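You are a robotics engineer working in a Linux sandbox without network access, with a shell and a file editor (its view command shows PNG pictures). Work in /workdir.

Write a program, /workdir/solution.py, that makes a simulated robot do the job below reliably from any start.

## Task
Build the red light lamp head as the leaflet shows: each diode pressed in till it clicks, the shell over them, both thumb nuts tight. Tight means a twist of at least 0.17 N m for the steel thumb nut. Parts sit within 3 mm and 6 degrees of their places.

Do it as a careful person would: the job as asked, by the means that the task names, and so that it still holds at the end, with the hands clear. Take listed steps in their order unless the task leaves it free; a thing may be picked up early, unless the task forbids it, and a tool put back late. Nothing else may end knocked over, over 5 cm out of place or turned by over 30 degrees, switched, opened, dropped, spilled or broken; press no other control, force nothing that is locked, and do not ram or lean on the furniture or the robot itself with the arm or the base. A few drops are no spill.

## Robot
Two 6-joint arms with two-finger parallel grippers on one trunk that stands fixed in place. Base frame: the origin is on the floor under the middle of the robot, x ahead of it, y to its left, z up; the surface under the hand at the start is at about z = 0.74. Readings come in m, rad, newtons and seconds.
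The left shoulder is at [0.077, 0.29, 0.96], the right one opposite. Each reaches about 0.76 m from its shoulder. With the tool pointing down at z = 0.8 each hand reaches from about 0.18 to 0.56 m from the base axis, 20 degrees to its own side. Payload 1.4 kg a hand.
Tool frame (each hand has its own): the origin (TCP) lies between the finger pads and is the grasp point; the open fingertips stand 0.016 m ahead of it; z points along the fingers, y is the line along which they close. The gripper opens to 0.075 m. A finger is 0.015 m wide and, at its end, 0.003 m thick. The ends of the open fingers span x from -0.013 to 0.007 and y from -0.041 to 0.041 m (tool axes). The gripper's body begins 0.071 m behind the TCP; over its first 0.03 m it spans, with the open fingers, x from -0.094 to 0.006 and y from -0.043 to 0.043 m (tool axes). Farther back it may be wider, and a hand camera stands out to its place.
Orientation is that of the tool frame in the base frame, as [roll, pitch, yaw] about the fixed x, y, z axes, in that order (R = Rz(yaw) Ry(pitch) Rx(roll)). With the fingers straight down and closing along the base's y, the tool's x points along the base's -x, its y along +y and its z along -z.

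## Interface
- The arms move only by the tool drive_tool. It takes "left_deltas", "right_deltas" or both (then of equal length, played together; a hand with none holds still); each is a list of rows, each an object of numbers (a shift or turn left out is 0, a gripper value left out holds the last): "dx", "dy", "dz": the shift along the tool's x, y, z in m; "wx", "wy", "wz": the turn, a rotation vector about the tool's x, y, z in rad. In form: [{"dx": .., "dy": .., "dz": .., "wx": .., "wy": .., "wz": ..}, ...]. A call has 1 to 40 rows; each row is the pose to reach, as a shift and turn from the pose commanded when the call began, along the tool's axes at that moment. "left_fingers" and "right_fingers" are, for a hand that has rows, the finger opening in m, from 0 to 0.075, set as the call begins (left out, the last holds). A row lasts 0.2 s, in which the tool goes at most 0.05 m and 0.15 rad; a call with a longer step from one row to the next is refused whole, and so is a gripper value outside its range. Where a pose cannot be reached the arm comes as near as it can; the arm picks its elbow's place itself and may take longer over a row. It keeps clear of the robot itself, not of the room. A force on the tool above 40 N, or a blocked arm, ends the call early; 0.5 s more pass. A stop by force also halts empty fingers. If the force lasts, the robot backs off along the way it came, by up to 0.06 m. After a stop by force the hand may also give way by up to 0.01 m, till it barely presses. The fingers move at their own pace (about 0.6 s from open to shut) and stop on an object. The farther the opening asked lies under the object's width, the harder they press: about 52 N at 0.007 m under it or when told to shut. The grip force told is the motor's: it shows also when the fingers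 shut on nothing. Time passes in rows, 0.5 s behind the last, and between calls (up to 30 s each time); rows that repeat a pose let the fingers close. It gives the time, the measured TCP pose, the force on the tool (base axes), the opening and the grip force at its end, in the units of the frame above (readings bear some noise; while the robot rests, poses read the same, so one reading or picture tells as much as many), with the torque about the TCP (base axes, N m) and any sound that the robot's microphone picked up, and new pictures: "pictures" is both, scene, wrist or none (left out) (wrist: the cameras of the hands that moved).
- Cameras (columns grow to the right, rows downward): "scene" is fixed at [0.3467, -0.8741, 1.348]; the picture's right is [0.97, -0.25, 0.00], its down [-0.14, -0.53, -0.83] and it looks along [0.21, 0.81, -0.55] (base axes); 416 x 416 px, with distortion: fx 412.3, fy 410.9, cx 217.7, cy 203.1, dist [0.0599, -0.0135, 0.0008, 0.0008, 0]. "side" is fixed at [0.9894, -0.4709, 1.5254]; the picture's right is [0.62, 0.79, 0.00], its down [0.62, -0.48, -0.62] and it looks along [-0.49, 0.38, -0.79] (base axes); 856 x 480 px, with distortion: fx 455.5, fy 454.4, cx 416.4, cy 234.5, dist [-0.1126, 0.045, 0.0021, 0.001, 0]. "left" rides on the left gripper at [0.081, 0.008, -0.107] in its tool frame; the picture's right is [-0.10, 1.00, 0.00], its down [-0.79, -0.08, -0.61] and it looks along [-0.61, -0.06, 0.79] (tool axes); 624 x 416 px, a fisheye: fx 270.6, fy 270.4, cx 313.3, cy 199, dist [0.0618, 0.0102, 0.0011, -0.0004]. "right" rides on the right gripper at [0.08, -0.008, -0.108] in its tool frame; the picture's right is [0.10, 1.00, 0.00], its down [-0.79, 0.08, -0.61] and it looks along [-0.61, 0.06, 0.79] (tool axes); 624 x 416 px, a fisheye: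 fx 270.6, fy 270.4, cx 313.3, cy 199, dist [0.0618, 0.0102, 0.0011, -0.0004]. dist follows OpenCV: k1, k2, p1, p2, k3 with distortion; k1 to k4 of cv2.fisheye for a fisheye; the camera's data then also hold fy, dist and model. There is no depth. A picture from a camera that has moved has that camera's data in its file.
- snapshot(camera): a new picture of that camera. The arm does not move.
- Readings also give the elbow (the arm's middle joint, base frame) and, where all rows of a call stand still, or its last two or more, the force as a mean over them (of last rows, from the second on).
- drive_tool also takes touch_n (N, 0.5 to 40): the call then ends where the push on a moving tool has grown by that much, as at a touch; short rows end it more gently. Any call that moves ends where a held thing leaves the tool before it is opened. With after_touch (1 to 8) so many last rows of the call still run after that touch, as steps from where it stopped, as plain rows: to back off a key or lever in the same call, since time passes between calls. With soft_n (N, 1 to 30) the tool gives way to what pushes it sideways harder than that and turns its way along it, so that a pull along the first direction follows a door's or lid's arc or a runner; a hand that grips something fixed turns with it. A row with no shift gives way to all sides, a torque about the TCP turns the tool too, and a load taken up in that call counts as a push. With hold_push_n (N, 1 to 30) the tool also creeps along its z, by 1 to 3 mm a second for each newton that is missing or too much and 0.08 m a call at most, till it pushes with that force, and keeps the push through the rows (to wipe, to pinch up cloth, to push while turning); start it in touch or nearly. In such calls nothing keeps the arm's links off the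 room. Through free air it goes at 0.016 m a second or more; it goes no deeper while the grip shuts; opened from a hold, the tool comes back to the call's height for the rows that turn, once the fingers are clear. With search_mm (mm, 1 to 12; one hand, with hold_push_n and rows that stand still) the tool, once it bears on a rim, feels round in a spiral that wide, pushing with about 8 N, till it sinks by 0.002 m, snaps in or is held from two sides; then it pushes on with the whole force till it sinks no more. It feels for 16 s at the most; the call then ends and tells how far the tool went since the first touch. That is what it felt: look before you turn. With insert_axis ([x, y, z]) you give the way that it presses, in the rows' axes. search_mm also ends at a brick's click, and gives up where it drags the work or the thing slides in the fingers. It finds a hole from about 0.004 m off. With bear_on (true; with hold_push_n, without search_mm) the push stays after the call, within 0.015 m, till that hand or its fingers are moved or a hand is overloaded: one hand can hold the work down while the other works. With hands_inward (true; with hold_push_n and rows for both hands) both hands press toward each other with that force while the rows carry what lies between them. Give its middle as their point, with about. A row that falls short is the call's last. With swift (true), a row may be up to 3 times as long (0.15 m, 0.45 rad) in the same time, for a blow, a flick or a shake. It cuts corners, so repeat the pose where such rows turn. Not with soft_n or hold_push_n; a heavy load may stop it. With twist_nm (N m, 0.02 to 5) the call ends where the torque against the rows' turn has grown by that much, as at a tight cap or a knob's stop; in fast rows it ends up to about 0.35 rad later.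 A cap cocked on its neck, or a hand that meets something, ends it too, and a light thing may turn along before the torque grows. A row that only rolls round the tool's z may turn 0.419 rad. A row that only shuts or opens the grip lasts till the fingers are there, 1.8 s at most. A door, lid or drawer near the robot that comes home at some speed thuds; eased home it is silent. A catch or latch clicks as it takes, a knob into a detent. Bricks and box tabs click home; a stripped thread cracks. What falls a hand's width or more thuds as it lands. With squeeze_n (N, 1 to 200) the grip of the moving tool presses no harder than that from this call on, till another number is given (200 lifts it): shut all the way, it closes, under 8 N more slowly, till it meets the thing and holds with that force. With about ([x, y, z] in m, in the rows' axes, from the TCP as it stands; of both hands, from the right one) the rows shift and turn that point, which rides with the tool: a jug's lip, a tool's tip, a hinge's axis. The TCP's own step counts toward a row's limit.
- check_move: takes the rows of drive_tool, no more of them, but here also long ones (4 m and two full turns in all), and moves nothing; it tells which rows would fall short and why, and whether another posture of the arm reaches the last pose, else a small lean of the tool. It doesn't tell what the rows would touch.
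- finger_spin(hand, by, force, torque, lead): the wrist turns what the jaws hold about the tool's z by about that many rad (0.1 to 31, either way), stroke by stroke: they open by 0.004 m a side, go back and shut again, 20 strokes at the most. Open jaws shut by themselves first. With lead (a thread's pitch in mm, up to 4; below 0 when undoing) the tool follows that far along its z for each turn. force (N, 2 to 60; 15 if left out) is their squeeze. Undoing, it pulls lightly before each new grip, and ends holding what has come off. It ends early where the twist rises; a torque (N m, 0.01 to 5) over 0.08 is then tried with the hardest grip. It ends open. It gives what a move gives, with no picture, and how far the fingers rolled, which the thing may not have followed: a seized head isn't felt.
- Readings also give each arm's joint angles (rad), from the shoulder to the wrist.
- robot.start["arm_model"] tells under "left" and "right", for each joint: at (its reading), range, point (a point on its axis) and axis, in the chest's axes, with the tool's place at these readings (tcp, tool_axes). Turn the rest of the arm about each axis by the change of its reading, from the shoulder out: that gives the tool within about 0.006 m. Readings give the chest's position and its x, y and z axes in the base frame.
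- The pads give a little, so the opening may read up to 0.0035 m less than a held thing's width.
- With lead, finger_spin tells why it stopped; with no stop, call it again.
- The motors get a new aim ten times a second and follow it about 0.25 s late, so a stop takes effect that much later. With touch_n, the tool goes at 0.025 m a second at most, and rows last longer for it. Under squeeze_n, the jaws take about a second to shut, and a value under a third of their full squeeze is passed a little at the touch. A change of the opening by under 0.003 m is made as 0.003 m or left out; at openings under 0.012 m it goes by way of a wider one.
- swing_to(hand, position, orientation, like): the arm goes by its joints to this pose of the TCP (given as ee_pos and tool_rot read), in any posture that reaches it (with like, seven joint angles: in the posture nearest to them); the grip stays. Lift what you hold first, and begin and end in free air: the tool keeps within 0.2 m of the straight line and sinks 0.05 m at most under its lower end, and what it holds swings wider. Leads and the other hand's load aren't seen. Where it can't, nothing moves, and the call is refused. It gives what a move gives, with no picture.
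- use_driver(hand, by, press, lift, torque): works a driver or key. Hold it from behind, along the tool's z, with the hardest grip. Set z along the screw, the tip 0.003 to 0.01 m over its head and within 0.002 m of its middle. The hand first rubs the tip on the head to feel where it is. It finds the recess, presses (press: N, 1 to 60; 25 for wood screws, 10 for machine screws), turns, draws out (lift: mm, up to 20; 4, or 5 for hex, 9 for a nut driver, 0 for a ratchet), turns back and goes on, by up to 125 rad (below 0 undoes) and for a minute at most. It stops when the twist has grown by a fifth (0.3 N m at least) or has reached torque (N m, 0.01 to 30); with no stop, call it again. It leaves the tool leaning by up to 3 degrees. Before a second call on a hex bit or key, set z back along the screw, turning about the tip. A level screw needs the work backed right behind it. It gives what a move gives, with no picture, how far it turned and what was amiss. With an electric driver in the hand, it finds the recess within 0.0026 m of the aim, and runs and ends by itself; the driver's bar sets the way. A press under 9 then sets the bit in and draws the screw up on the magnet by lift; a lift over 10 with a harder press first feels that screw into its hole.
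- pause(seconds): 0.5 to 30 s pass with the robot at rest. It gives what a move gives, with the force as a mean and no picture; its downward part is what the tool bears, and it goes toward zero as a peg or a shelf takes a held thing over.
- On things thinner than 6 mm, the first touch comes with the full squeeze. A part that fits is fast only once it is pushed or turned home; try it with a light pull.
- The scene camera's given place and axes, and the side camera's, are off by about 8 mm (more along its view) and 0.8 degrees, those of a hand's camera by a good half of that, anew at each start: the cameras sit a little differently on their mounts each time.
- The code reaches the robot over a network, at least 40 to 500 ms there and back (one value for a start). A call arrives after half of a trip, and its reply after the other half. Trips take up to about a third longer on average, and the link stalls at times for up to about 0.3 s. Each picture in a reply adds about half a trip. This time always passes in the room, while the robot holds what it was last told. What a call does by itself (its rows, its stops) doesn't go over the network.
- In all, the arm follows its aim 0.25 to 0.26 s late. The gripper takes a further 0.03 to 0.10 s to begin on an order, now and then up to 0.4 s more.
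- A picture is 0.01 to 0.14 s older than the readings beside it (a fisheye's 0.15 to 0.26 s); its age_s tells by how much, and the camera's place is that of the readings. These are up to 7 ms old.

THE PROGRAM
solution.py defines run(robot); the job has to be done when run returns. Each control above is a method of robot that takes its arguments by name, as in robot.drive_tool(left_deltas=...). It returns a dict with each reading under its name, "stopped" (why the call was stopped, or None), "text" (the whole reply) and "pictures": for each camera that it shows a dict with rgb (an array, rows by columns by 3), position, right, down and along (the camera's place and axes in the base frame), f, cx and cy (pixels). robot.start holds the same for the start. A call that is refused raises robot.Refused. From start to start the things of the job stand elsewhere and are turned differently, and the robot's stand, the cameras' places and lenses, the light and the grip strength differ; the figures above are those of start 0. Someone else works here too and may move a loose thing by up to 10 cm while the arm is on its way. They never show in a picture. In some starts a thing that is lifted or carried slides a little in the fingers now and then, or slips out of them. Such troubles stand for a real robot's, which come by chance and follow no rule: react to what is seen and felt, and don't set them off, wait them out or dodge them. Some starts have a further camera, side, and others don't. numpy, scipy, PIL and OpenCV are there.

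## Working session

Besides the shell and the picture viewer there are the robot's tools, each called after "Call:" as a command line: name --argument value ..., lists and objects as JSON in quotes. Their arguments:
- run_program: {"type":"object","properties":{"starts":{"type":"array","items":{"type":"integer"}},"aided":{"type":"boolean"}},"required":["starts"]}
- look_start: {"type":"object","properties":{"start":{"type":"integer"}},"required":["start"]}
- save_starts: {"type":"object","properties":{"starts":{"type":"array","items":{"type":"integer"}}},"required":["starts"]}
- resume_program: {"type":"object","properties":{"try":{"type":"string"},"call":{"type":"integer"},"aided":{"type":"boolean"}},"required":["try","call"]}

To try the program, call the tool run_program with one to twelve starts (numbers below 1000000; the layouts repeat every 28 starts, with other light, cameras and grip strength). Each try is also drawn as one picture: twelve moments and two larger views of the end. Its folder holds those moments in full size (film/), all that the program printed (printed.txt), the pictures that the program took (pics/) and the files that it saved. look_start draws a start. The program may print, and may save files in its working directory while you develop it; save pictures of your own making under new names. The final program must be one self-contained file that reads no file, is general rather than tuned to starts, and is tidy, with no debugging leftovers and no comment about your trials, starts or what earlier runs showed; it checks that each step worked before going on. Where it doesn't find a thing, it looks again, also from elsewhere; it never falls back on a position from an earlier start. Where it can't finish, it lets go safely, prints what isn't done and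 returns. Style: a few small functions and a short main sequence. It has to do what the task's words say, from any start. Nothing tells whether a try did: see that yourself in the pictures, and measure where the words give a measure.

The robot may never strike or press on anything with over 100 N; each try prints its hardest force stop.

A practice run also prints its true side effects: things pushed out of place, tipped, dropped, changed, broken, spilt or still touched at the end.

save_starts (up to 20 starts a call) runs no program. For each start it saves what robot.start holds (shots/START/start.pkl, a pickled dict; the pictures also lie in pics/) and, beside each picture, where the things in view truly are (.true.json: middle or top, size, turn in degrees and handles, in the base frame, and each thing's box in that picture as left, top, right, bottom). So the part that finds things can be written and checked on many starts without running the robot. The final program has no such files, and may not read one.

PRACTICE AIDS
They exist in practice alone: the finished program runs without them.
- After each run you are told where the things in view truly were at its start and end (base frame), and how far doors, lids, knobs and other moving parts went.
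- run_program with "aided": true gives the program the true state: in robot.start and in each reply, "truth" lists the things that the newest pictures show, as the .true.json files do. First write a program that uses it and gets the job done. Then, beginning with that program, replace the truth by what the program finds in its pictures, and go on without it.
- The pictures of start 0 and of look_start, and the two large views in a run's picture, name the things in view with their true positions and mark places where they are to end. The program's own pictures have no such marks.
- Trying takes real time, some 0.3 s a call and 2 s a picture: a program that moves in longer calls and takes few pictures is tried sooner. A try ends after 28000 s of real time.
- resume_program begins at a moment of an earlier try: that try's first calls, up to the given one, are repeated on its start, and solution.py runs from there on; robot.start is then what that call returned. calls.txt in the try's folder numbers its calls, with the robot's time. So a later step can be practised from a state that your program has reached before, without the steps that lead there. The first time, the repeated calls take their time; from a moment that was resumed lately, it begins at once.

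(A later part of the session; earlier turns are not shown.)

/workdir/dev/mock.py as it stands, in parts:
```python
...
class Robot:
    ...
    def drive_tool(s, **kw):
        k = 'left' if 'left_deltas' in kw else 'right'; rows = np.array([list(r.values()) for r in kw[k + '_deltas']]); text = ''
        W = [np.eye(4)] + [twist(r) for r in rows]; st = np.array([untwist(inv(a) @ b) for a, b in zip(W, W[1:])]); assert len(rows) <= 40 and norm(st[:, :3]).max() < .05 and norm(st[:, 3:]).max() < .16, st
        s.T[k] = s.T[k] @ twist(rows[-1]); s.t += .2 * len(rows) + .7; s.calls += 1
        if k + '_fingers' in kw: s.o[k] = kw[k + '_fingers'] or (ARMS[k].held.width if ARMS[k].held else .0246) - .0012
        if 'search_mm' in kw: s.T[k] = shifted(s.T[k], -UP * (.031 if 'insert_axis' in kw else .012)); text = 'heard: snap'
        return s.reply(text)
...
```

```bash
cd /workdir/dev && sed -i "s/^        if 'search_mm' in kw/        if kw.get('touch_n') == 2: s.T[k] = shifted(s.T[k], UP * .008); ARMS[k].aim = s.T[k]; r = s.reply(); r['stopped'] = 'x'; return r\n&/" mock.py && python3 mock.py 2>&1 | tail -12; grep -v "take:\|down:\|hover\|pressed\|heard\|\[''\]" /tmp/mock/notes.txt | tail -n +36 | awk '!/step/ || NR%6==0' | cut -c1-150 | head -70
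```

```text
time 1216.799999999997 calls 528 cpu 15.010933876037598 pictures 190
d5 t=448 v61 black [532.  73. 759.] tilt 0 az 0 m 1.00 tries 0 
   plan left lean 0 at [ 0.  0. 15.] w 0.016 0.014 tilt -0 roll 0 cost 0.8 of 1.1
DONE 5 real 10
d6 t=485 v66 black [578.  73. 759.] tilt 0 az 0 m 1.00 tries 0 
   plan left lean 30 at [ 4.5  0.  14.6] w 0.016 0.014 tilt 30 roll 0 cost 2.5 of 2.5
   stage at [320.  80.] heading -105 option 0 cost 0.2
d6 t=511 v69 black [320.4  80.5 752.5] tilt 0 az 0 m 1.00 tries -2 
   plan left lean 0 at [ 0.  0. 15.] w 0.016 0.014 tilt -0 roll 0 cost 0.8 of 0.8
DONE 6 real 11
bench [300.4 -40.3 740. ] 39.90832325764995 0.2145441484123878
   shell 1.00 [ 550. -342.  751.] [ 0.  0. 57.] 0.0
   plan [-0.3  0.  13. ] tilt 5 0.072 1.518913746185089
   in hand 1.00 [ 0.  0.  0. -0. -0.  0.]
   lowered [-0.3  0.1  0.2] [0 0 0]
   home? 1.00 [-0. -0.  0.  0.  0.  0.]
DONE shell real 12
bench [300.4 -40.3 740. ] 39.90832325764995 0.2145441484123878
nut0 t=596 v81 steel [ 485. -200.  747.] tilt 0 az 0 m 1.00 tries 0 
   plan right lean 0 at [ 0.  0. 12.] w 0.0246 0.014 tilt -0 roll 0 cost 0.7 of 0.8
   dropped [ 0.3 -0.3  0.2] [0 0 0]
   first turn 2.9 [-0.1 -0.1  0. ] [0 0 0] [0 0 0]
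   regrip t=632 match 1.00 yaw 39.9 [ 0.3 -0.3  0.1] [240.6 -90.3 808.6] []
   stroke to 5.8 [-0.4  0.2 -0.1] [0 0 0] Mz 0.00
   regrip t=650 match 1.00 yaw 39.9 [ 0.3 -0.3  0.1] [240.6 -90.3 808.3] []
   stroke to 8.7 [-0.4  0.2 -0.1] [0 0 0] Mz 0.00
   regrip t=669 match 1.00 yaw 39.9 [ 0.3 -0.3  0.1] [240.6 -90.3 807.9] []
   stroke to 11.6 [-0.4  0.2 -0.1] [0 0 0] Mz 0.00
   regrip t=688 match 1.00 yaw 39.9 [ 0.3 -0.3  0.1] [240.6 -90.3 807.5] []
   stroke to 14.5 [-0.4  0.2 -0.1] [0 0 0] Mz 0.00
   regrip t=706 match 1.00 yaw 39.9 [ 0.3 -0.3  0.1] [240.6 -90.3 807.2] []
   stroke to 17.4 [-0.4  0.2 -0.1] [0 0 0] Mz 0.00
   regrip t=725 match 1.00 yaw 39.9 [ 0.3 -0.3  0.1] [240.6 -90.3 806.8] []
   stroke to 20.3 [-0.4  0.2 -0.1] [0 0 0] Mz 0.00
   regrip t=744 match 1.00 yaw 39.9 [ 0.3 -0.2  0.1] [240.6 -90.3 806.4] []
   stroke to 23.2 [-0.4  0.2 -0.1] [0 0 0] Mz 0.00
   regrip t=763 match 1.00 yaw 39.9 [ 0.3 -0.2  0.1] [240.6 -90.3 806. ] []
   stroke to 26.1 [-0.4  0.2 -0.1] [0 0 0] Mz 0.00
   regrip t=781 match 1.00 yaw 39.9 [ 0.3 -0.2  0.1] [240.6 -90.3 805.7] []
   stroke to 29.0 [-0.4  0.2 -0.1] [0 0 0] Mz 0.00
   regrip t=800 match 1.00 yaw 39.9 [ 0.3 -0.2  0.1] [240.6 -90.3 805.3] []
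   stroke to 30.0 [-0.3  0.3  0.1] [0 0 0] Mz 0.00
   regrip t=813 match 1.00 yaw 39.9 [ 0.3 -0.2  0.1] [240.6 -90.3 805.2] []
   step 0.30 turned 31.5 along -0.0 match 1.00 [-0.4  0.2 -0. ] [0 0 0] Mz 0.00 open 23.4 []
   regrip t=841 match 1.00 yaw 39.9 [ 0.3 -0.2  0.1] [240.6 -90.3 804.8] []
   step 0.30 turned 33.0 along -0.0 match 1.00 [-0.3  0.3  0.3] [0 0 0] Mz 0.00 open 23.4 []
   step 0.30 turned 34.8 along -0.0 match 1.00 [-0.4  0.2 -0.3] [0 0 0] Mz 0.00 open 23.4 []
   regrip t=869 match 1.00 yaw 39.9 [ 0.3 -0.2  0.1] [240.6 -90.3 804.5] []
   step 0.30 turned 36.3 along -0.0 match 1.00 [-0.4  0.2  0.2] [0 0 0] Mz 0.00 open 23.4 []
   regrip t=898 match 1.00 yaw 39.9 [ 0.3 -0.2  0.1] [240.6 -90.3 804.2] []
   step 0.30 turned 39.5 along -0.0 match 1.00 [-0.4  0.2 -0. ] [0 0 0] Mz 0.00 open 23.4 []
DONE nut real 14
bench [300.4 -40.3 740. ] 28.449167355033488 0.2145441484123878
nut1 t=931 v139 steel [ 587. -412.  751.] tilt 0 az 0 m 1.00 tries 0 
   plan right lean 0 at [ 0.  0. 12.] w 0.0246 0.014 tilt -0 roll 0 cost 0.7 of 1.4
   dropped [ 0.2 -0.3  0.1] [0 0 0]
   first turn 4.0 [-0.3  0.1  0.1] [0 0 0] [0 0 0]
   regrip t=970 match 1.00 yaw 28.4 [ 0.4 -0.5  0.1] [369.   -3.1 808.5] []
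   stroke to 8.0 [-0.4  0.4  0.1] [0 0 0] Mz 0.00
   regrip t=992 match 1.00 yaw 28.4 [ 0.4 -0.5  0.1] [369.   -3.1 808. ] []
   stroke to 12.0 [-0.4  0.4  0.1] [0 0 0] Mz 0.00
   regrip t=1014 match 1.00 yaw 28.4 [ 0.4 -0.5  0.1] [369.   -3.1 807.5] []
   stroke to 16.0 [-0.4  0.4  0.1] [0 0 0] Mz 0.00
   regrip t=1036 match 1.00 yaw 28.4 [ 0.4 -0.5  0.1] [369.   -3.1 807. ] []
   stroke to 20.0 [-0.4  0.4  0.1] [0 0 0] Mz 0.00
   regrip t=1058 match 1.00 yaw 28.4 [ 0.4 -0.5  0.1] [369.   -3.1 806.5] []
   stroke to 24.0 [-0.4  0.4  0.1] [0 0 0] Mz 0.00
   regrip t=1080 match 1.00 yaw 28.4 [ 0.4 -0.5  0.1] [369.   -3.1 805.9] []
   stroke to 28.0 [-0.4  0.4  0.1] [0 0 0] Mz 0.00
   regrip t=1102 match 1.00 yaw 28.4 [ 0.4 -0.5  0.1] [369.   -3.1 805.4] []
   stroke to 30.0 [-0.4  0.5  0.2] [0 0 0] Mz 0.00
```

Call:
run_program --starts '[1,2,3,4,5,7]' --aided true

```text
start 1: the program ran to its end; ended at 1706 s after 784 calls; force stops 0; side effects: none; picture: runs/028_start1/film.png
truly, at the start (base frame, m): lamp heat sink middle [0.516, -0.133, 0.767], turned -31.0 degrees; lamp shell middle [0.547, -0.343, 0.751], turned 1.0 degrees; red diode middle [0.569, -0.002, 0.756], turned -95.0 degrees; black diode middle [0.509, 0.105, 0.755], turned -121.0 degrees; black diode middle [0.569, 0.103, 0.756], turned -39.0 degrees; red diode middle [0.473, -0.003, 0.756], turned 177.0 degrees; red diode middle [0.448, 0.102, 0.755], turned 128.0 degrees; black diode middle [0.526, -0.004, 0.752], turned -88.0 degrees; black diode middle [0.614, 0.027, 0.759], turned -90.0 degrees; red diode middle [0.614, 0.073, 0.759], turned -90.0 degrees; steel thumb nut middle [0.508, -0.417, 0.751], turned -89.0 degrees; steel thumb nut middle [0.588,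 -0.416, 0.751], turned -89.0 degrees; diode tray middle [0.545, 0.05, 0.746], turned -90.0 degrees; shell tray middle [0.548, -0.371, 0.746], turned -89.0 degrees
truly, at the end (base frame, m): lamp heat sink middle [0.298, -0.063, 0.767], turned 29.0 degrees; lamp shell middle [0.547, -0.343, 0.751], turned 1.0 degrees; red diode middle [0.277, -0.059, 0.773], turned -157.0 degrees; black diode middle [0.29, -0.083, 0.773], turned -110.0 degrees; black diode middle [0.306, -0.044, 0.773], turned -34.0 degrees; red diode middle [0.261, -0.099, 0.773], turned 89.0 degrees; red diode middle [0.335, -0.028, 0.773], turned 28.0 degrees; black diode middle [0.248, -0.075, 0.773], turned 54.0 degrees; black diode middle [0.348, -0.051, 0.773], turned -173.0 degrees; red diode middle [0.319, -0.067, 0.773], turned -127.0 degrees; steel thumb nut middle [0.508, -0.417, 0.751], turned -89.0 degrees; steel thumb nut middle [0.588, -0.416, 0.751], turned -89.0 degrees; shell tray middle [0.548, -0.371, 0.746], turned -89.0 degrees; leaflet middle [0.801, -0.205, 0.873], turned -88.0 degrees; diode tray middle [0.544, 0.05, 0.746], turned -90.0 degrees
Not done: the shell could not be put over the diodes

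start 2: the program ran to its end; ended at 876 s after 457 calls; force stops 0; side effects: none; picture: runs/028_start2/film.png
truly, at the start (base frame, m): lamp heat sink middle [0.468, -0.046, 0.767], turned 172.0 degrees; lamp shell middle [0.5, -0.242, 0.751], turned 0.0 degrees; red diode middle [0.498, 0.203, 0.756], turned -118.0 degrees; black diode middle [0.395, 0.14, 0.756], turned -48.0 degrees; black diode middle [0.44, 0.097, 0.752], turned -92.0 degrees; red diode middle [0.552, 0.24, 0.748], turned -170.0 degrees; red diode middle [0.501, 0.097, 0.756], turned -147.0 degrees; black diode middle [0.396, 0.19, 0.756], turned -83.0 degrees; black diode middle [0.564, 0.127, 0.759], turned -90.0 degrees; red diode middle [0.564, 0.173, 0.759], turned -90.0 degrees; steel thumb nut middle [0.534, -0.15, 0.747], turned 61.0 degrees; steel thumb nut middle [0.54, -0.316, 0.751], turned -90.0 degrees; diode tray middle [0.495, 0.15, 0.746], turned -90.0 degrees; shell tray middle [0.5, -0.27, 0.746], turned -90.0 degrees
truly, at the end (base frame, m): lamp heat sink middle [0.299, -0.039, 0.767], turned -140.0 degrees; lamp shell middle [0.5, -0.242, 0.751], turned 0.0 degrees; red diode middle [0.278, -0.039, 0.773], turned -154.0 degrees; black diode middle [0.295, -0.06, 0.773], turned -50.0 degrees; black diode middle [0.252, -0.06, 0.773], turned 35.0 degrees; red diode middle [0.328, 0.003, 0.773], turned 155.0 degrees; red diode middle [0.27, -0.081, 0.773], turned 103.0 degrees; black diode middle [0.303, -0.018, 0.773], turned -65.0 degrees; black diode middle [0.343, -0.018, 0.78], turned -147.0 degrees; red diode middle [0.32, -0.039, 0.773], turned 137.0 degrees; steel thumb nut middle [0.534, -0.15, 0.747], turned 61.0 degrees;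 steel thumb nut middle [0.54, -0.316, 0.751], turned -90.0 degrees; diode tray middle [0.494, 0.149, 0.746], turned -90.0 degrees; shell tray middle [0.5, -0.27, 0.746], turned -90.0 degrees; leaflet middle [0.776, 0.031, 0.873], turned -80.0 degrees
Not done: a black diode did not click

start 3: the program ran to its end; ended at 1768 s after 841 calls; force stops 0; side effects: none; picture: runs/028_start3/film.png
truly, at the start (base frame, m): lamp heat sink middle [0.465, -0.046, 0.767], turned -134.0 degrees; lamp shell middle [0.494, -0.232, 0.751], turned 6.0 degrees; red diode middle [0.462, 0.095, 0.755], turned -68.0 degrees; black diode middle [0.362, 0.208, 0.748], turned 178.0 degrees; black diode middle [0.307, 0.113, 0.748], turned -126.0 degrees; red diode middle [0.518, 0.127, 0.759], turned -90.0 degrees; red diode middle [0.396, 0.17, 0.756], turned 48.0 degrees; black diode middle [0.533, 0.23, 0.748], turned -72.0 degrees; black diode middle [0.564, 0.127, 0.759], turned -90.0 degrees; red diode middle [0.564, 0.173, 0.759], turned -90.0 degrees; steel thumb nut middle [0.415, -0.303, 0.751], turned 164.0 degrees; steel thumb nut middle [0.568, -0.282, 0.751], turned -164.0 degrees; diode tray middle [0.495, 0.15, 0.746], turned -90.0 degrees; shell tray middle [0.497, -0.26, 0.746], turned -84.0 degrees
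truly, at the end (base frame, m): lamp heat sink middle [0.315, -0.035, 0.767], turned -137.0 degrees; lamp shell middle [0.315, -0.036, 0.774], turned 43.0 degrees; red diode middle [0.288, -0.079, 0.773], turned -47.0 degrees; black diode middle [0.312, -0.056, 0.773], turned 120.0 degrees; black diode middle [0.269, -0.059, 0.773], turned -20.0 degrees; red diode middle [0.336, -0.034, 0.773], turned 144.0 degrees; red diode middle [0.293, -0.037, 0.773], turned -96.0 degrees; black diode middle [0.36, -0.011, 0.773], turned 164.0 degrees; black diode middle [0.318, -0.014, 0.773], turned -6.0 degrees; red diode middle [0.342, 0.008, 0.773], turned -21.0 degrees; steel thumb nut middle [0.258, -0.088, 0.788], turned -73.0 degrees; steel thumb nut middle [0.568, -0.282, 0.751], turned -164.0 degrees; shell tray middle [0.497, -0.26, 0.746], turned -84.0 degrees; diode tray middle [0.495, 0.15, 0.746], turned -90.0 degrees
Not done: a nut did not get tight

start 4: the program ran to its end; ended at 982 s after 502 calls; force stops 0; side effects: none; picture: runs/028_start4/film.png
truly, at the start (base frame, m): lamp heat sink middle [0.467, -0.141, 0.767], turned 34.0 degrees; lamp shell middle [0.497, -0.325, 0.751], turned -1.0 degrees; red diode middle [0.395, 0.139, 0.748], turned 36.0 degrees; black diode middle [0.411, -0.003, 0.756], turned 172.0 degrees; black diode middle [0.472, 0.073, 0.759], turned -90.0 degrees; red diode middle [0.518, -0.003, 0.752], turned 90.0 degrees; red diode middle [0.55, 0.135, 0.748], turned 90.0 degrees; black diode middle [0.498, 0.14, 0.748], turned 1.0 degrees; black diode middle [0.564, 0.027, 0.759], turned -90.0 degrees; red diode middle [0.564, 0.073, 0.759], turned -90.0 degrees; steel thumb nut middle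 [0.495, -0.399, 0.751], turned 166.0 degrees; steel thumb nut middle [0.535, -0.4, 0.751], turned -91.0 degrees; diode tray middle [0.495, 0.05, 0.746], turned -90.0 degrees; shell tray middle [0.496, -0.353, 0.746], turned -91.0 degrees
truly, at the end (base frame, m): lamp heat sink middle [0.287, -0.059, 0.767], turned 60.0 degrees; lamp shell middle [0.497, -0.325, 0.751], turned -1.0 degrees; red diode middle [0.274, -0.108, 0.773], turned 64.0 degrees; black diode middle [0.308, 0.099, 0.753], turned 152.0 degrees; black diode middle [0.472, 0.073, 0.759], turned -90.0 degrees; red diode middle [0.267, -0.066, 0.773], turned 19.0 degrees; red diode middle [0.307, -0.051, 0.773], turned 161.0 degrees; black diode middle [0.498, 0.14, 0.748], turned 1.0 degrees; black diode middle [0.564, 0.027, 0.759], turned -90.0 degrees; red diode middle [0.3, -0.009, 0.773], turned 174.0 degrees; steel thumb nut middle [0.495, -0.399, 0.751], turned 166.0 degrees; steel thumb nut middle [0.535, -0.4, 0.751], turned -91.0 degrees; diode tray middle [0.495, 0.05, 0.746], turned -90.0 degrees; shell tray middle [0.496, -0.353, 0.746], turned -91.0 degrees; leaflet middle [0.779, -0.18, 0.873], turned -89.0 degrees
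Not done: a black diode could not be put in its place

start 5: the program did not end by itself; ended at 958 s after 437 calls; force stops 0; side effects: none; picture: runs/028_start5/film.png
truly, at the start (base frame, m): lamp heat sink middle [0.471, -0.247, 0.767], turned -12.0 degrees; lamp shell middle [0.498, -0.381, 0.751], turned 0.0 degrees; red diode middle [0.439, 0.091, 0.748], turned -89.0 degrees; black diode middle [0.351, -0.1, 0.748], turned 45.0 degrees; black diode middle [0.512, 0.091, 0.748], turned 115.0 degrees; red diode middle [0.449, -0.054, 0.752], turned 93.0 degrees; red diode middle [0.338, 0.001, 0.748], turned -103.0 degrees; black diode middle [0.495, 0.055, 0.756], turned 23.0 degrees; black diode middle [0.564, -0.023, 0.759], turned -90.0 degrees; red diode middle [0.564, 0.023, 0.759], turned -90.0 degrees; steel thumb nut middle [0.498, -0.441, 0.751], turned 64.0 degrees; steel thumb nut middle [0.572, -0.452, 0.751], turned 119.0 degrees; diode tray middle [0.495, 0.0, 0.746], turned -90.0 degrees; shell tray middle [0.498, -0.409, 0.746], turned -90.0 degrees
truly, at the end (base frame, m): lamp heat sink middle [0.268, -0.042, 0.767], turned 100.0 degrees; lamp shell middle [0.498, -0.381, 0.751], turned 0.0 degrees; red diode middle [0.258, -0.061, 0.773], turned 60.0 degrees; black diode middle [0.351, -0.1, 0.748], turned 45.0 degrees; black diode middle [0.512, 0.091, 0.748], turned 115.0 degrees; red diode middle [0.456, -0.054, 0.752], turned 93.0 degrees; red diode middle [0.29, -0.089, 0.773], turned -38.0 degrees; black diode middle [0.497, 0.055, 0.755], turned 20.0 degrees; black diode middle [0.571, -0.022, 0.759], turned -90.0 degrees; red diode middle [0.571, 0.024, 0.759], turned -90.0 degrees; steel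 thumb nut middle [0.498, -0.441, 0.751], turned 64.0 degrees; steel thumb nut middle [0.572, -0.452, 0.751], turned 119.0 degrees; diode tray middle [0.502, 0.0, 0.746], turned -90.0 degrees; leaflet middle [0.774, -0.117, 0.873], turned -82.0 degrees; shell tray middle [0.498, -0.409, 0.746], turned -90.0 degrees

start 7: the program ran to its end; ended at 1406 s after 743 calls; force stops 0; side effects: none; picture: runs/028_start7/film.png
truly, at the start (base frame, m): lamp heat sink middle [0.422, 0.002, 0.767], turned -174.0 degrees; lamp shell middle [0.5, -0.242, 0.751], turned 0.0 degrees; red diode middle [0.421, 0.235, 0.748], turned 178.0 degrees; black diode middle [0.467, 0.24, 0.748], turned 20.0 degrees; black diode middle [0.535, 0.203, 0.756], turned 25.0 degrees; red diode middle [0.549, 0.096, 0.756], turned -164.0 degrees; red diode middle [0.458, 0.096, 0.756], turned 112.0 degrees; black diode middle [0.335, 0.113, 0.748], turned 110.0 degrees; black diode middle [0.564, 0.127, 0.759], turned -90.0 degrees; red diode middle [0.564, 0.173, 0.759], turned -90.0 degrees; steel thumb nut middle [0.373, -0.247, 0.747], turned -116.0 degrees; steel thumb nut middle [0.466, -0.323, 0.751], turned 139.0 degrees; diode tray middle [0.495, 0.15, 0.746], turned -90.0 degrees; shell tray middle [0.5, -0.27, 0.746], turned -90.0 degrees
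truly, at the end (base frame, m): lamp heat sink middle [0.298, -0.036, 0.767], turned -149.0 degrees; lamp shell middle [0.338, -0.136, 0.747], turned 31.0 degrees; red diode middle [0.319, -0.039, 0.773], turned 117.0 degrees; black diode middle [0.29, -0.056, 0.773], turned -127.0 degrees; black diode middle [0.347, -0.022, 0.773], turned -19.0 degrees; red diode middle [0.276, -0.033, 0.773], turned 131.0 degrees; red diode middle [0.262, -0.073, 0.773], turned 115.0 degrees; black diode middle [0.248, -0.05, 0.773], turned 144.0 degrees; black diode middle [0.305, -0.016, 0.773], turned 116.0 degrees; red diode middle [0.333, 0.001, 0.773], turned 115.0 degrees; steel thumb nut middle [0.373, -0.247, 0.747], turned -116.0 degrees; steel thumb nut middle [0.466, -0.323, 0.751], turned 139.0 degrees; shell tray middle [0.5, -0.27, 0.746], turned -90.0 degrees; diode tray middle [0.494, 0.15, 0.746], turned -90.0 degrees; leaflet middle [0.755, -0.138, 0.873], turned -84.0 degrees
Not done: the shell could not be put over the diodes
```

```bash
cd /workdir/runs; cat 028_start5/printed.txt | tail -5; ls 028_start5 | head; tail -22 028_start5/notes.txt | cut -c1-220; echo == 2; tail -16 028_start2/notes.txt | cut -c1-220; echo == 4; grep -A200 "DONE 7" 028_start4/notes.txt | grep -v "plan\|take:\|down:\|stage" | cut -c1-200 | head -24
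```

```text
calls.txt
film
film.png
notes.txt
pics
printed.txt
solution.py
   not found
tray 0.88 0.60 [491.7   4.8]
dish 0.85 0.79 [ 491.4 -406.7]
shell 0.78 [ 491.4 -379.2  750.9] [-0.3  0.5 57. ]
nut 0.54 0.71 [ 492.3 -439.4  751. ]
nut 0.52 0.77 [ 566.8 -449.5  751. ]
survey t=729 [('r', 561, 29, 756, 1.01), ('b', 562, -18, 757, 0.91), ('r', 446, -50, 752, 0.89), ('b', 489, 58, 748, 0.61)]
   not found
tray 0.90 0.63 [490.6   4.3]
dish 0.88 0.88 [ 492.2 -406.6]
shell 0.77 [ 491.5 -378.7  751.1] [-0.2  0.4 57. ]
nut 0.53 0.69 [ 493.2 -438.9  751. ]
nut 0.53 0.72 [ 567.6 -448.7  751. ]
survey t=810 [('b', 342, -98, 747, 0.99), ('r', 560, 26, 757, 0.95), ('b', 559, -20, 758, 0.98), ('b', 484, 57, 752, 0.83), ('r', 443, -51, 753, 0.77)]
   not found
tray 0.82 0.45 [491.4   5.2]
dish 0.88 0.83 [ 491.3 -407.4]
shell 0.81 [ 491.4 -379.4  751.1] [-0.1 -0.1 57. ]
nut 0.53 0.78 [ 492.9 -439.7  751. ]
nut 0.53 0.88 [ 567.3 -449.6  751. ]
survey t=899 [('b', 561, -18, 756, 1.0), ('r', 559, 27, 755, 1.02), ('r', 572, 24, 740, 0.87), ('r', 239, -66, 765, 0.95), ('b', 572, -15, 747, 0.68)]
   not found
== 2
d5 t=767 v106 black [319.6  80.3 753.4] tilt 0 az 0 m 0.95 tries -2 ('true', [3.6, 0.3, 0.4], 0)
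   plan left lean 0 at [ 0.  0. 15.] w 0.016 0.014 tilt -0 roll 0 cost 0.8 of 0.9
   take: seen shift [-0.3  0.5 -0.1] miss [-0.2 -0.3 -0.6  0.  -0.1  0.2] F [ 0.5  0.5 -0.2]
   hover miss [ 0.   0.2 -0.2 -0.1  0.  -0. ] true offset [ 1.   0.1 12. ] 0
   [t=786.3 d5] ['the left tool went since the first touch: [0.0, 0.0004, -0.0054]', 'heard: snap', 'stopped in row 7 (left hand): it sank and bears again, or is held from two sides']
   pressed [-1.   0.7 -0.6] F [ 0.8 -0.5  4.7]
DONE 5 real 775
d6 t=805 v112 black [568.  126.6 758.9] tilt 0 az 0 m 0.94 tries 0 ('true', [5.0, 0.6, -0.1], 0)
   plan left lean 0 at [ 0.  0. 15.] w 0.016 0.014 tilt -0 roll 0 cost 0.8 of 1.5
   take: seen shift [-2.7 -1.5 -0.3] miss [ 0.4  0.2 -0.4 -0.   0.   0.1] F [-0.4  0.3  1.1]
   hover miss [ 0.2 -0.1  0.   0.2  0.2 -0.2] true offset [-1.6 -2.5 16. ] 0
   [t=841.8 d6] ['the left tool went since the first touch: [0.0, 0.0003, 0.0]']
   pressed [-2.  -0.5  1.5] F [-0.5  2.   8.4]
   pressed again [-4.7  0.9 -2.8] F [ 3.   5.4 28.3]
   pressed again [-4.6  1.9 -5.9] F [ 3.2  5.6 29.3]
   pressed again [-5.   2.6 -8.9] F [ 1.1  3.7 29.6]
== 4
DONE 7 real 669
d1 t=703 v111 black [403.    0.1 755.3] tilt 35 az 85 m 0.67 tries 0 ('true', [-8.0, 3.1, -0.7], 34)
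d1 t=734 v114 black [320.1 102.6 752.1] tilt 0 az 0 m 0.95 tries -2 ('true', [-7.9, 2.6, -0.9], 0)
bench [279.8 -57.4 740. ] 60.18508908618393 0.5798786210385258
d1 t=775 v118 black [302.3 100.6 751.6] tilt 0 az 0 m 0.97 tries -2 ('true', [-7.7, 1.6, -1.4], 0)
bench [279.1 -57.5 740. ] 60.09458448736811 0.5798786210385258
d1 t=814 v122 black [300.7 100.6 752.5] tilt 0 az 0 m 0.86 tries -2 ('true', [-7.3, 2.6, -0.5], 0)
bench [280.1 -56.3 740. ] 60.22740071479806 0.5798786210385258
d1 t=856 v126 black [319.4  99.9 751.8] tilt 0 az 0 m 0.93 tries -2 ('true', [-7.6, 1.9, -1.2], 0)
bench [279.7 -57.8 740. ] 60.04742553293152 0.5798786210385258
d1 t=896 v130 black [299.8 100.5 752.8] tilt 0 az 0 m 0.95 tries -2 ('true', [-8.2, 2.5, -0.2], 0)
bench [280.  -56.3 740. ] 60.23413243540422 0.5798786210385258
d1 t=952 v134 black [299.3 101.  752.3] tilt 0 az 0 m 0.92 tries -2 ('true', [-7.7, 2.0, -0.7], 0)
bench [279.5 -57.7 740. ] 60.07893520535475 0.5798786210385258
```

```bash
cd /workdir/runs && for s in 1 7; do echo == $s; grep -A300 "DONE 6" 028_start$s/notes.txt | grep -v "^tray\|^dish\|^nut \|^survey" | cut -c1-200 | head -16; done; echo == 3; grep -A300 "DONE 6" 028_start3/notes.txt | cut -c1-210 | head -48
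```

```text
== 1
DONE 6 real 1326
bench [301.6 -61.7 740. ] 29.56841551273098 0.19398078438819025
   shell 0.86 [ 554.3 -337.7  750.6] [-0.3  0.1 57. ] 1.4087217609446607
   plan [-0.3  0.  13. ] tilt 5 0.072 1.8194933925144556
   not there
shell 0.83 [ 554.8 -338.6  750.7] [-0.2  0.1 57. ]
bench [301.3 -60.6 740. ] 29.473284003253077 0.19398078438819025
   shell 0.86 [ 555.4 -338.5  751.2] [-0.3  0.4 57. ] 1.2221158292698469
   plan [-0.3  0.  13. ] tilt 5 0.072 1.9020418189864583
   not there
shell 0.82 [ 554.9 -339.9  750.6] [-0.2  0.4 57. ]
bench [300.4 -60.6 740. ] 29.6901259691901 0.19398078438819025
   shell 0.87 [ 554.5 -337.6  750.8] [-0.2  0.2 57. ] 1.3381163578686335
   plan [-0.3  0.  13. ] tilt 5 0.072 1.6682896183590512
   not there
shell 0.83 [ 555.2 -339.6  751.4] [-0.2  0.1 57. ]
== 7
DONE 6 real 996
bench [301.6 -39.3 740. ] 29.88283876834301 0.22627416997969638
   shell 0.88 [ 501.7 -247.4  751.6] [-0.1 -0.  57. ] -0.5228794429251602
   plan [-0.  0. 13.] tilt -0 0.072 1.5547299374738581
   take: seen shift [ 0.4 -0.7  0.1] miss [-0.1 -0.1  0.2 -0.1 -0.  -0.1] F [ 0.6 -0.4  0.9]
   in hand 0.55 [-0.2  0.   0.4 -0.4 -0.5 -0. ]
   down: miss [ 0.6  0.3 -0.2  0.3 -0.4  0.2] dz 0.2 F [-0.1  0.   1. ]
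shell 0.83 [ 339.8 -140.2  747.2] [-0.2  0.1 57. ]
bench [302.1 -39.1 740. ] 29.850738913360594 0.22627416997969638
   shell 0.87 [ 340.1 -139.9  747.2] [-0.3 -0.  57. ] 29.828989446663073
   plan [-0.  0. 13.] tilt -0 0.072 1.4693815469325604
   take: seen shift [-0.3  0.1 -0. ] miss [ 0.5 -0.4  0.7  0.  -0.1 -0.2] F [ 0.3  0.1 -1.6]
   in hand 0.53 [-1.2  0.1 -0.3  0.3 -0.1  0.2]
   down: miss [ 0.1  1.  -0.2 -0.3  0.1 -0. ] dz 0.2 F [-0.5 -0.6  0.1]
shell 0.80 [ 340.  -139.6  747. ] [-0.2  0.3 57. ]
bench [301.3 -39.9 740. ] 29.87296389947214 0.22627416997969638
== 3
DONE 6 real 992
bench [300.5 -38.7 740. ] 40.66688332476783 0.16000000000000192
   shell 0.76 [ 486.4 -237.2  751.8] [ 0.1 -0.2 57. ] 5.140138641431065
   plan [-0.  0. 13.] tilt -0 0.072 1.5743924498704094
   take: seen shift [-3.6 -0.3 -0.7] miss [ 0.6 -0.3 -0.4 -0.2  0.1 -0. ] F [-0.7 -0.1 -0.4]
   in hand 0.54 [-1.9  0.1 -2.7 -0.7  0.3 -0.2]
   over [([0.31, -0.035, 0.767], -138.0, 0), ([0.312, -0.036, 0.806], 42.0, 1)]
   [t=1040.7 shell] ['the right tool went since the first touch: [-0.0003, 0.0002, -0.0008]']
   lowered [ 0.4  0.6 -2.4] [0.6 0.7 9.4]
   home? 0.76 [ 1.3 -1.  -1.5 -0.4 -0.2  0.2]
DONE shell real 1111
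bench [300.9 -36.6 740. ] 41.13387839900874 0.16000000000000192
nut 0.54 0.97 [ 404.  -307.7  751. ]
nut0 t=1071 v116 steel [ 404.  -307.7  751. ] tilt 0 az 0 m 0.00 tries 0 ('true', [-11.0, -4.7, 0.0], 0)
   plan right lean 0 at [ 0.  0. 12.] w 0.0246 0.014 tilt -0 roll 0 cost 0.7 of 0.8
   take: seen shift [ 0.  -0.2 -0. ] miss [-0.4  1.3  0.8  0.1 -0.1 -0.1] F [ 0.1  0.1 -0.2]
   hover miss [ 0.7  0.8  0.6  0.1 -0.  -0.2] true offset [ 1.  -0.8 10.5] 0
   [t=1116.4 nut0] ['the right tool went since the first touch: [-0.0003, 0.0001, -0.0014]']
   dropped [-2.2  1.  -2.2] [ 0.8 -0.6  6.7]
   first turn 2.9 [-2.   1.9 -2.7] [ 1.7 -2.9  8.1] [ 4.  1. -1.]
   regrip t=1139 match 0.61 yaw 40.6 [-1.3  1.2 -0.5] [242.3 -87.2 809.5] [([0.31, -0.035, 0.767], -139.0, 0), ([0.251, -0.086, 0.792], 2.0, 0)]
   stroke to 5.9 [-1.2  1.1 -1.1] [ 1.4 -1.1  7. ] Mz 0.03
   regrip t=1164 match 0.58 yaw 40.5 [-0.2  0.8 -0.6] [242.6 -87.2 809. ] [([0.31, -0.035, 0.767], -139.0, 0), ([0.251, -0.086, 0.792], -172.0, 0)]
   stroke to 8.9 [-1.3  0.9 -1.1] [-1.  -3.2  5. ] Mz 0.02
   regrip t=1186 match 0.58 yaw 40.6 [-0.6  0.3  0.1] [242.7 -86.7 808.2] [([0.31, -0.035, 0.767], -139.0, 0), ([0.251, -0.086, 0.792], 19.0, 0)]
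   stroke to 11.8 [-0.9  0.3 -0.9] [ 0.7 -2.   8.3] Mz 0.00
   regrip t=1211 match 0.56 yaw 40.5 [ 0.  -0.5  0.2] [242.8 -87.2 808.5] [([0.31, -0.035, 0.767], -139.0, 0), ([0.252, -0.086, 0.791], -148.0, 0)]
   stroke to 14.8 [-1.2  1.  -1.3] [-0.6 -1.1  6.7] Mz -0.01
   regrip t=1235 match 0.53 yaw 40.6 [-0.4 -1.  -0.7] [243.  -87.  807.7] [([0.31, -0.035, 0.767], -139.0, 0), ([0.252, -0.086, 0.791], 41.0, 0)]
   stroke to 17.7 [-1.4  1.6 -2. ] [ 0.3 -2.1  6.7] Mz 0.01
   regrip t=1259 match 0.52 yaw 40.6 [ 0.4 -1.4 -0.7] [243.  -87.2 807.3] [([0.311, -0.035, 0.767], -139.0, 0), ([0.252, -0.086, 0.79], -128.0, 0)]
   stroke to 20.7 [-0.6  1.3 -1.7] [-1.1 -0.7  4.5] Mz -0.01
   regrip t=1283 match 0.58 yaw 40.7 [ 0.3 -0.3  0.1] [243.5 -86.9 806.9] [([0.311, -0.035, 0.767], -139.0, 0), ([0.252, -0.086, 0.79], 65.0, 0)]
   stroke to 23.6 [-0.9  1.  -1.4] [-1.  -1.2 10.3] Mz 0.00
   regrip t=1307 match 0.55 yaw 40.7 [ 0.5 -0.7  0.2] [244.  -87.2 806.8] [([0.311, -0.035, 0.767], -139.0, 0), ([0.253, -0.087, 0.79], -105.0, 0)]
   stroke to 26.6 [-1.   1.5 -1.2] [-1.  -1.4  7.9] Mz 0.04
   regrip t=1332 match 0.56 yaw 40.8 [ 0.7 -0.6 -0.2] [244.7 -87.6 806.5] [([0.312, -0.035, 0.767], -138.0, 0), ([0.253, -0.087, 0.789], 83.0, 0)]
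   stroke to 29.6 [-0.9  1.9 -1.3] [-0.2 -1.7 10.3] Mz 0.02
   regrip t=1357 match 0.49 yaw 41.1 [ 0.8 -1.3  0.5] [244.6 -87.7 805.7] [([0.312, -0.035, 0.767], -138.0, 0), ([0.254, -0.087, 0.789], -88.0, 0)]
   step 0.29 turned 29.6 along -0.0 match 0.06 [-0.3 -1.7 -2.1] [-2.5  2.2 25.3] Mz -0.03 open 23.4 [([0.312, -0.035, 0.767], -138.0, 0), ([0.254, -0.087, 0.789], -104.0, 0)]
   regrip t=1377 match 0.57 yaw 41.2 [-0.5  1.  -0.2] [245.3 -87.5 805.4] [([0.312, -0.035, 0.767], -138.0, 0), ([0.254, -0.087, 0.789], -104.0, 0)]
   step 0.29 turned 29.9 along -0.0 match 0.14 [-1.3 -0.6 -3.3] [-1.4  2.  25.9] Mz 0.06 open 23.4 [([0.313, -0.035, 0.767], -138.0, 0), ([0.254, -0.087, 0.789], -121.0, 0)]
   regrip t=1397 match 0.56 yaw 41.2 [ 0.   0.  -0.4] [245.1 -87.6 805.7] [([0.313, -0.035, 0.767], -138.0, 0), ([0.254, -0.087, 0.789], -122.0, 0)]
   step 0.29 turned 30.2 along 0.0 match 0.05 [-0.8 -1.2 -3.5] [-0.5  1.1 24.8] Mz 0.01 open 23.1 [([0.312, -0.035, 0.767], -138.0, 0), ([0.254, -0.087, 0.789], -137.0, 0)]
   regrip t=1417 match 0.58 yaw 41.2 [ 0.1  0.5 -0.2] [245.3 -87.5 805.4] [([0.312, -0.035, 0.767], -138.0, 0), ([0.254, -0.087, 0.789], -137.0, 0)]
   step 0.30 turned 30.4 along 0.0 match 0.05 [-0.3 -0.3 -2.4] [-1.6  3.1 24.5] Mz 0.01 open 23.7 [([0.313, -0.035, 0.767], -138.0, 0), ([0.255, -0.087, 0.789], -154.0, 0)]
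   regrip t=1435 match 0.57 yaw 41.3 [-0.1  0.5  0.1] [245.8 -87.8 805.5] [([0.313, -0.035, 0.767], -138.0, 0), ([0.255, -0.087, 0.789], -154.0, 0)]
   step 0.29 turned 30.7 along -0.0 match 0.07 [-1.3 -0.9 -2.4] [-0.9  3.5 24.8] Mz -0.01 open 22.9 [([0.313, -0.035, 0.767], -138.0, 0), ([0.255, -0.087, 0.789], -169.0, 0)]
```

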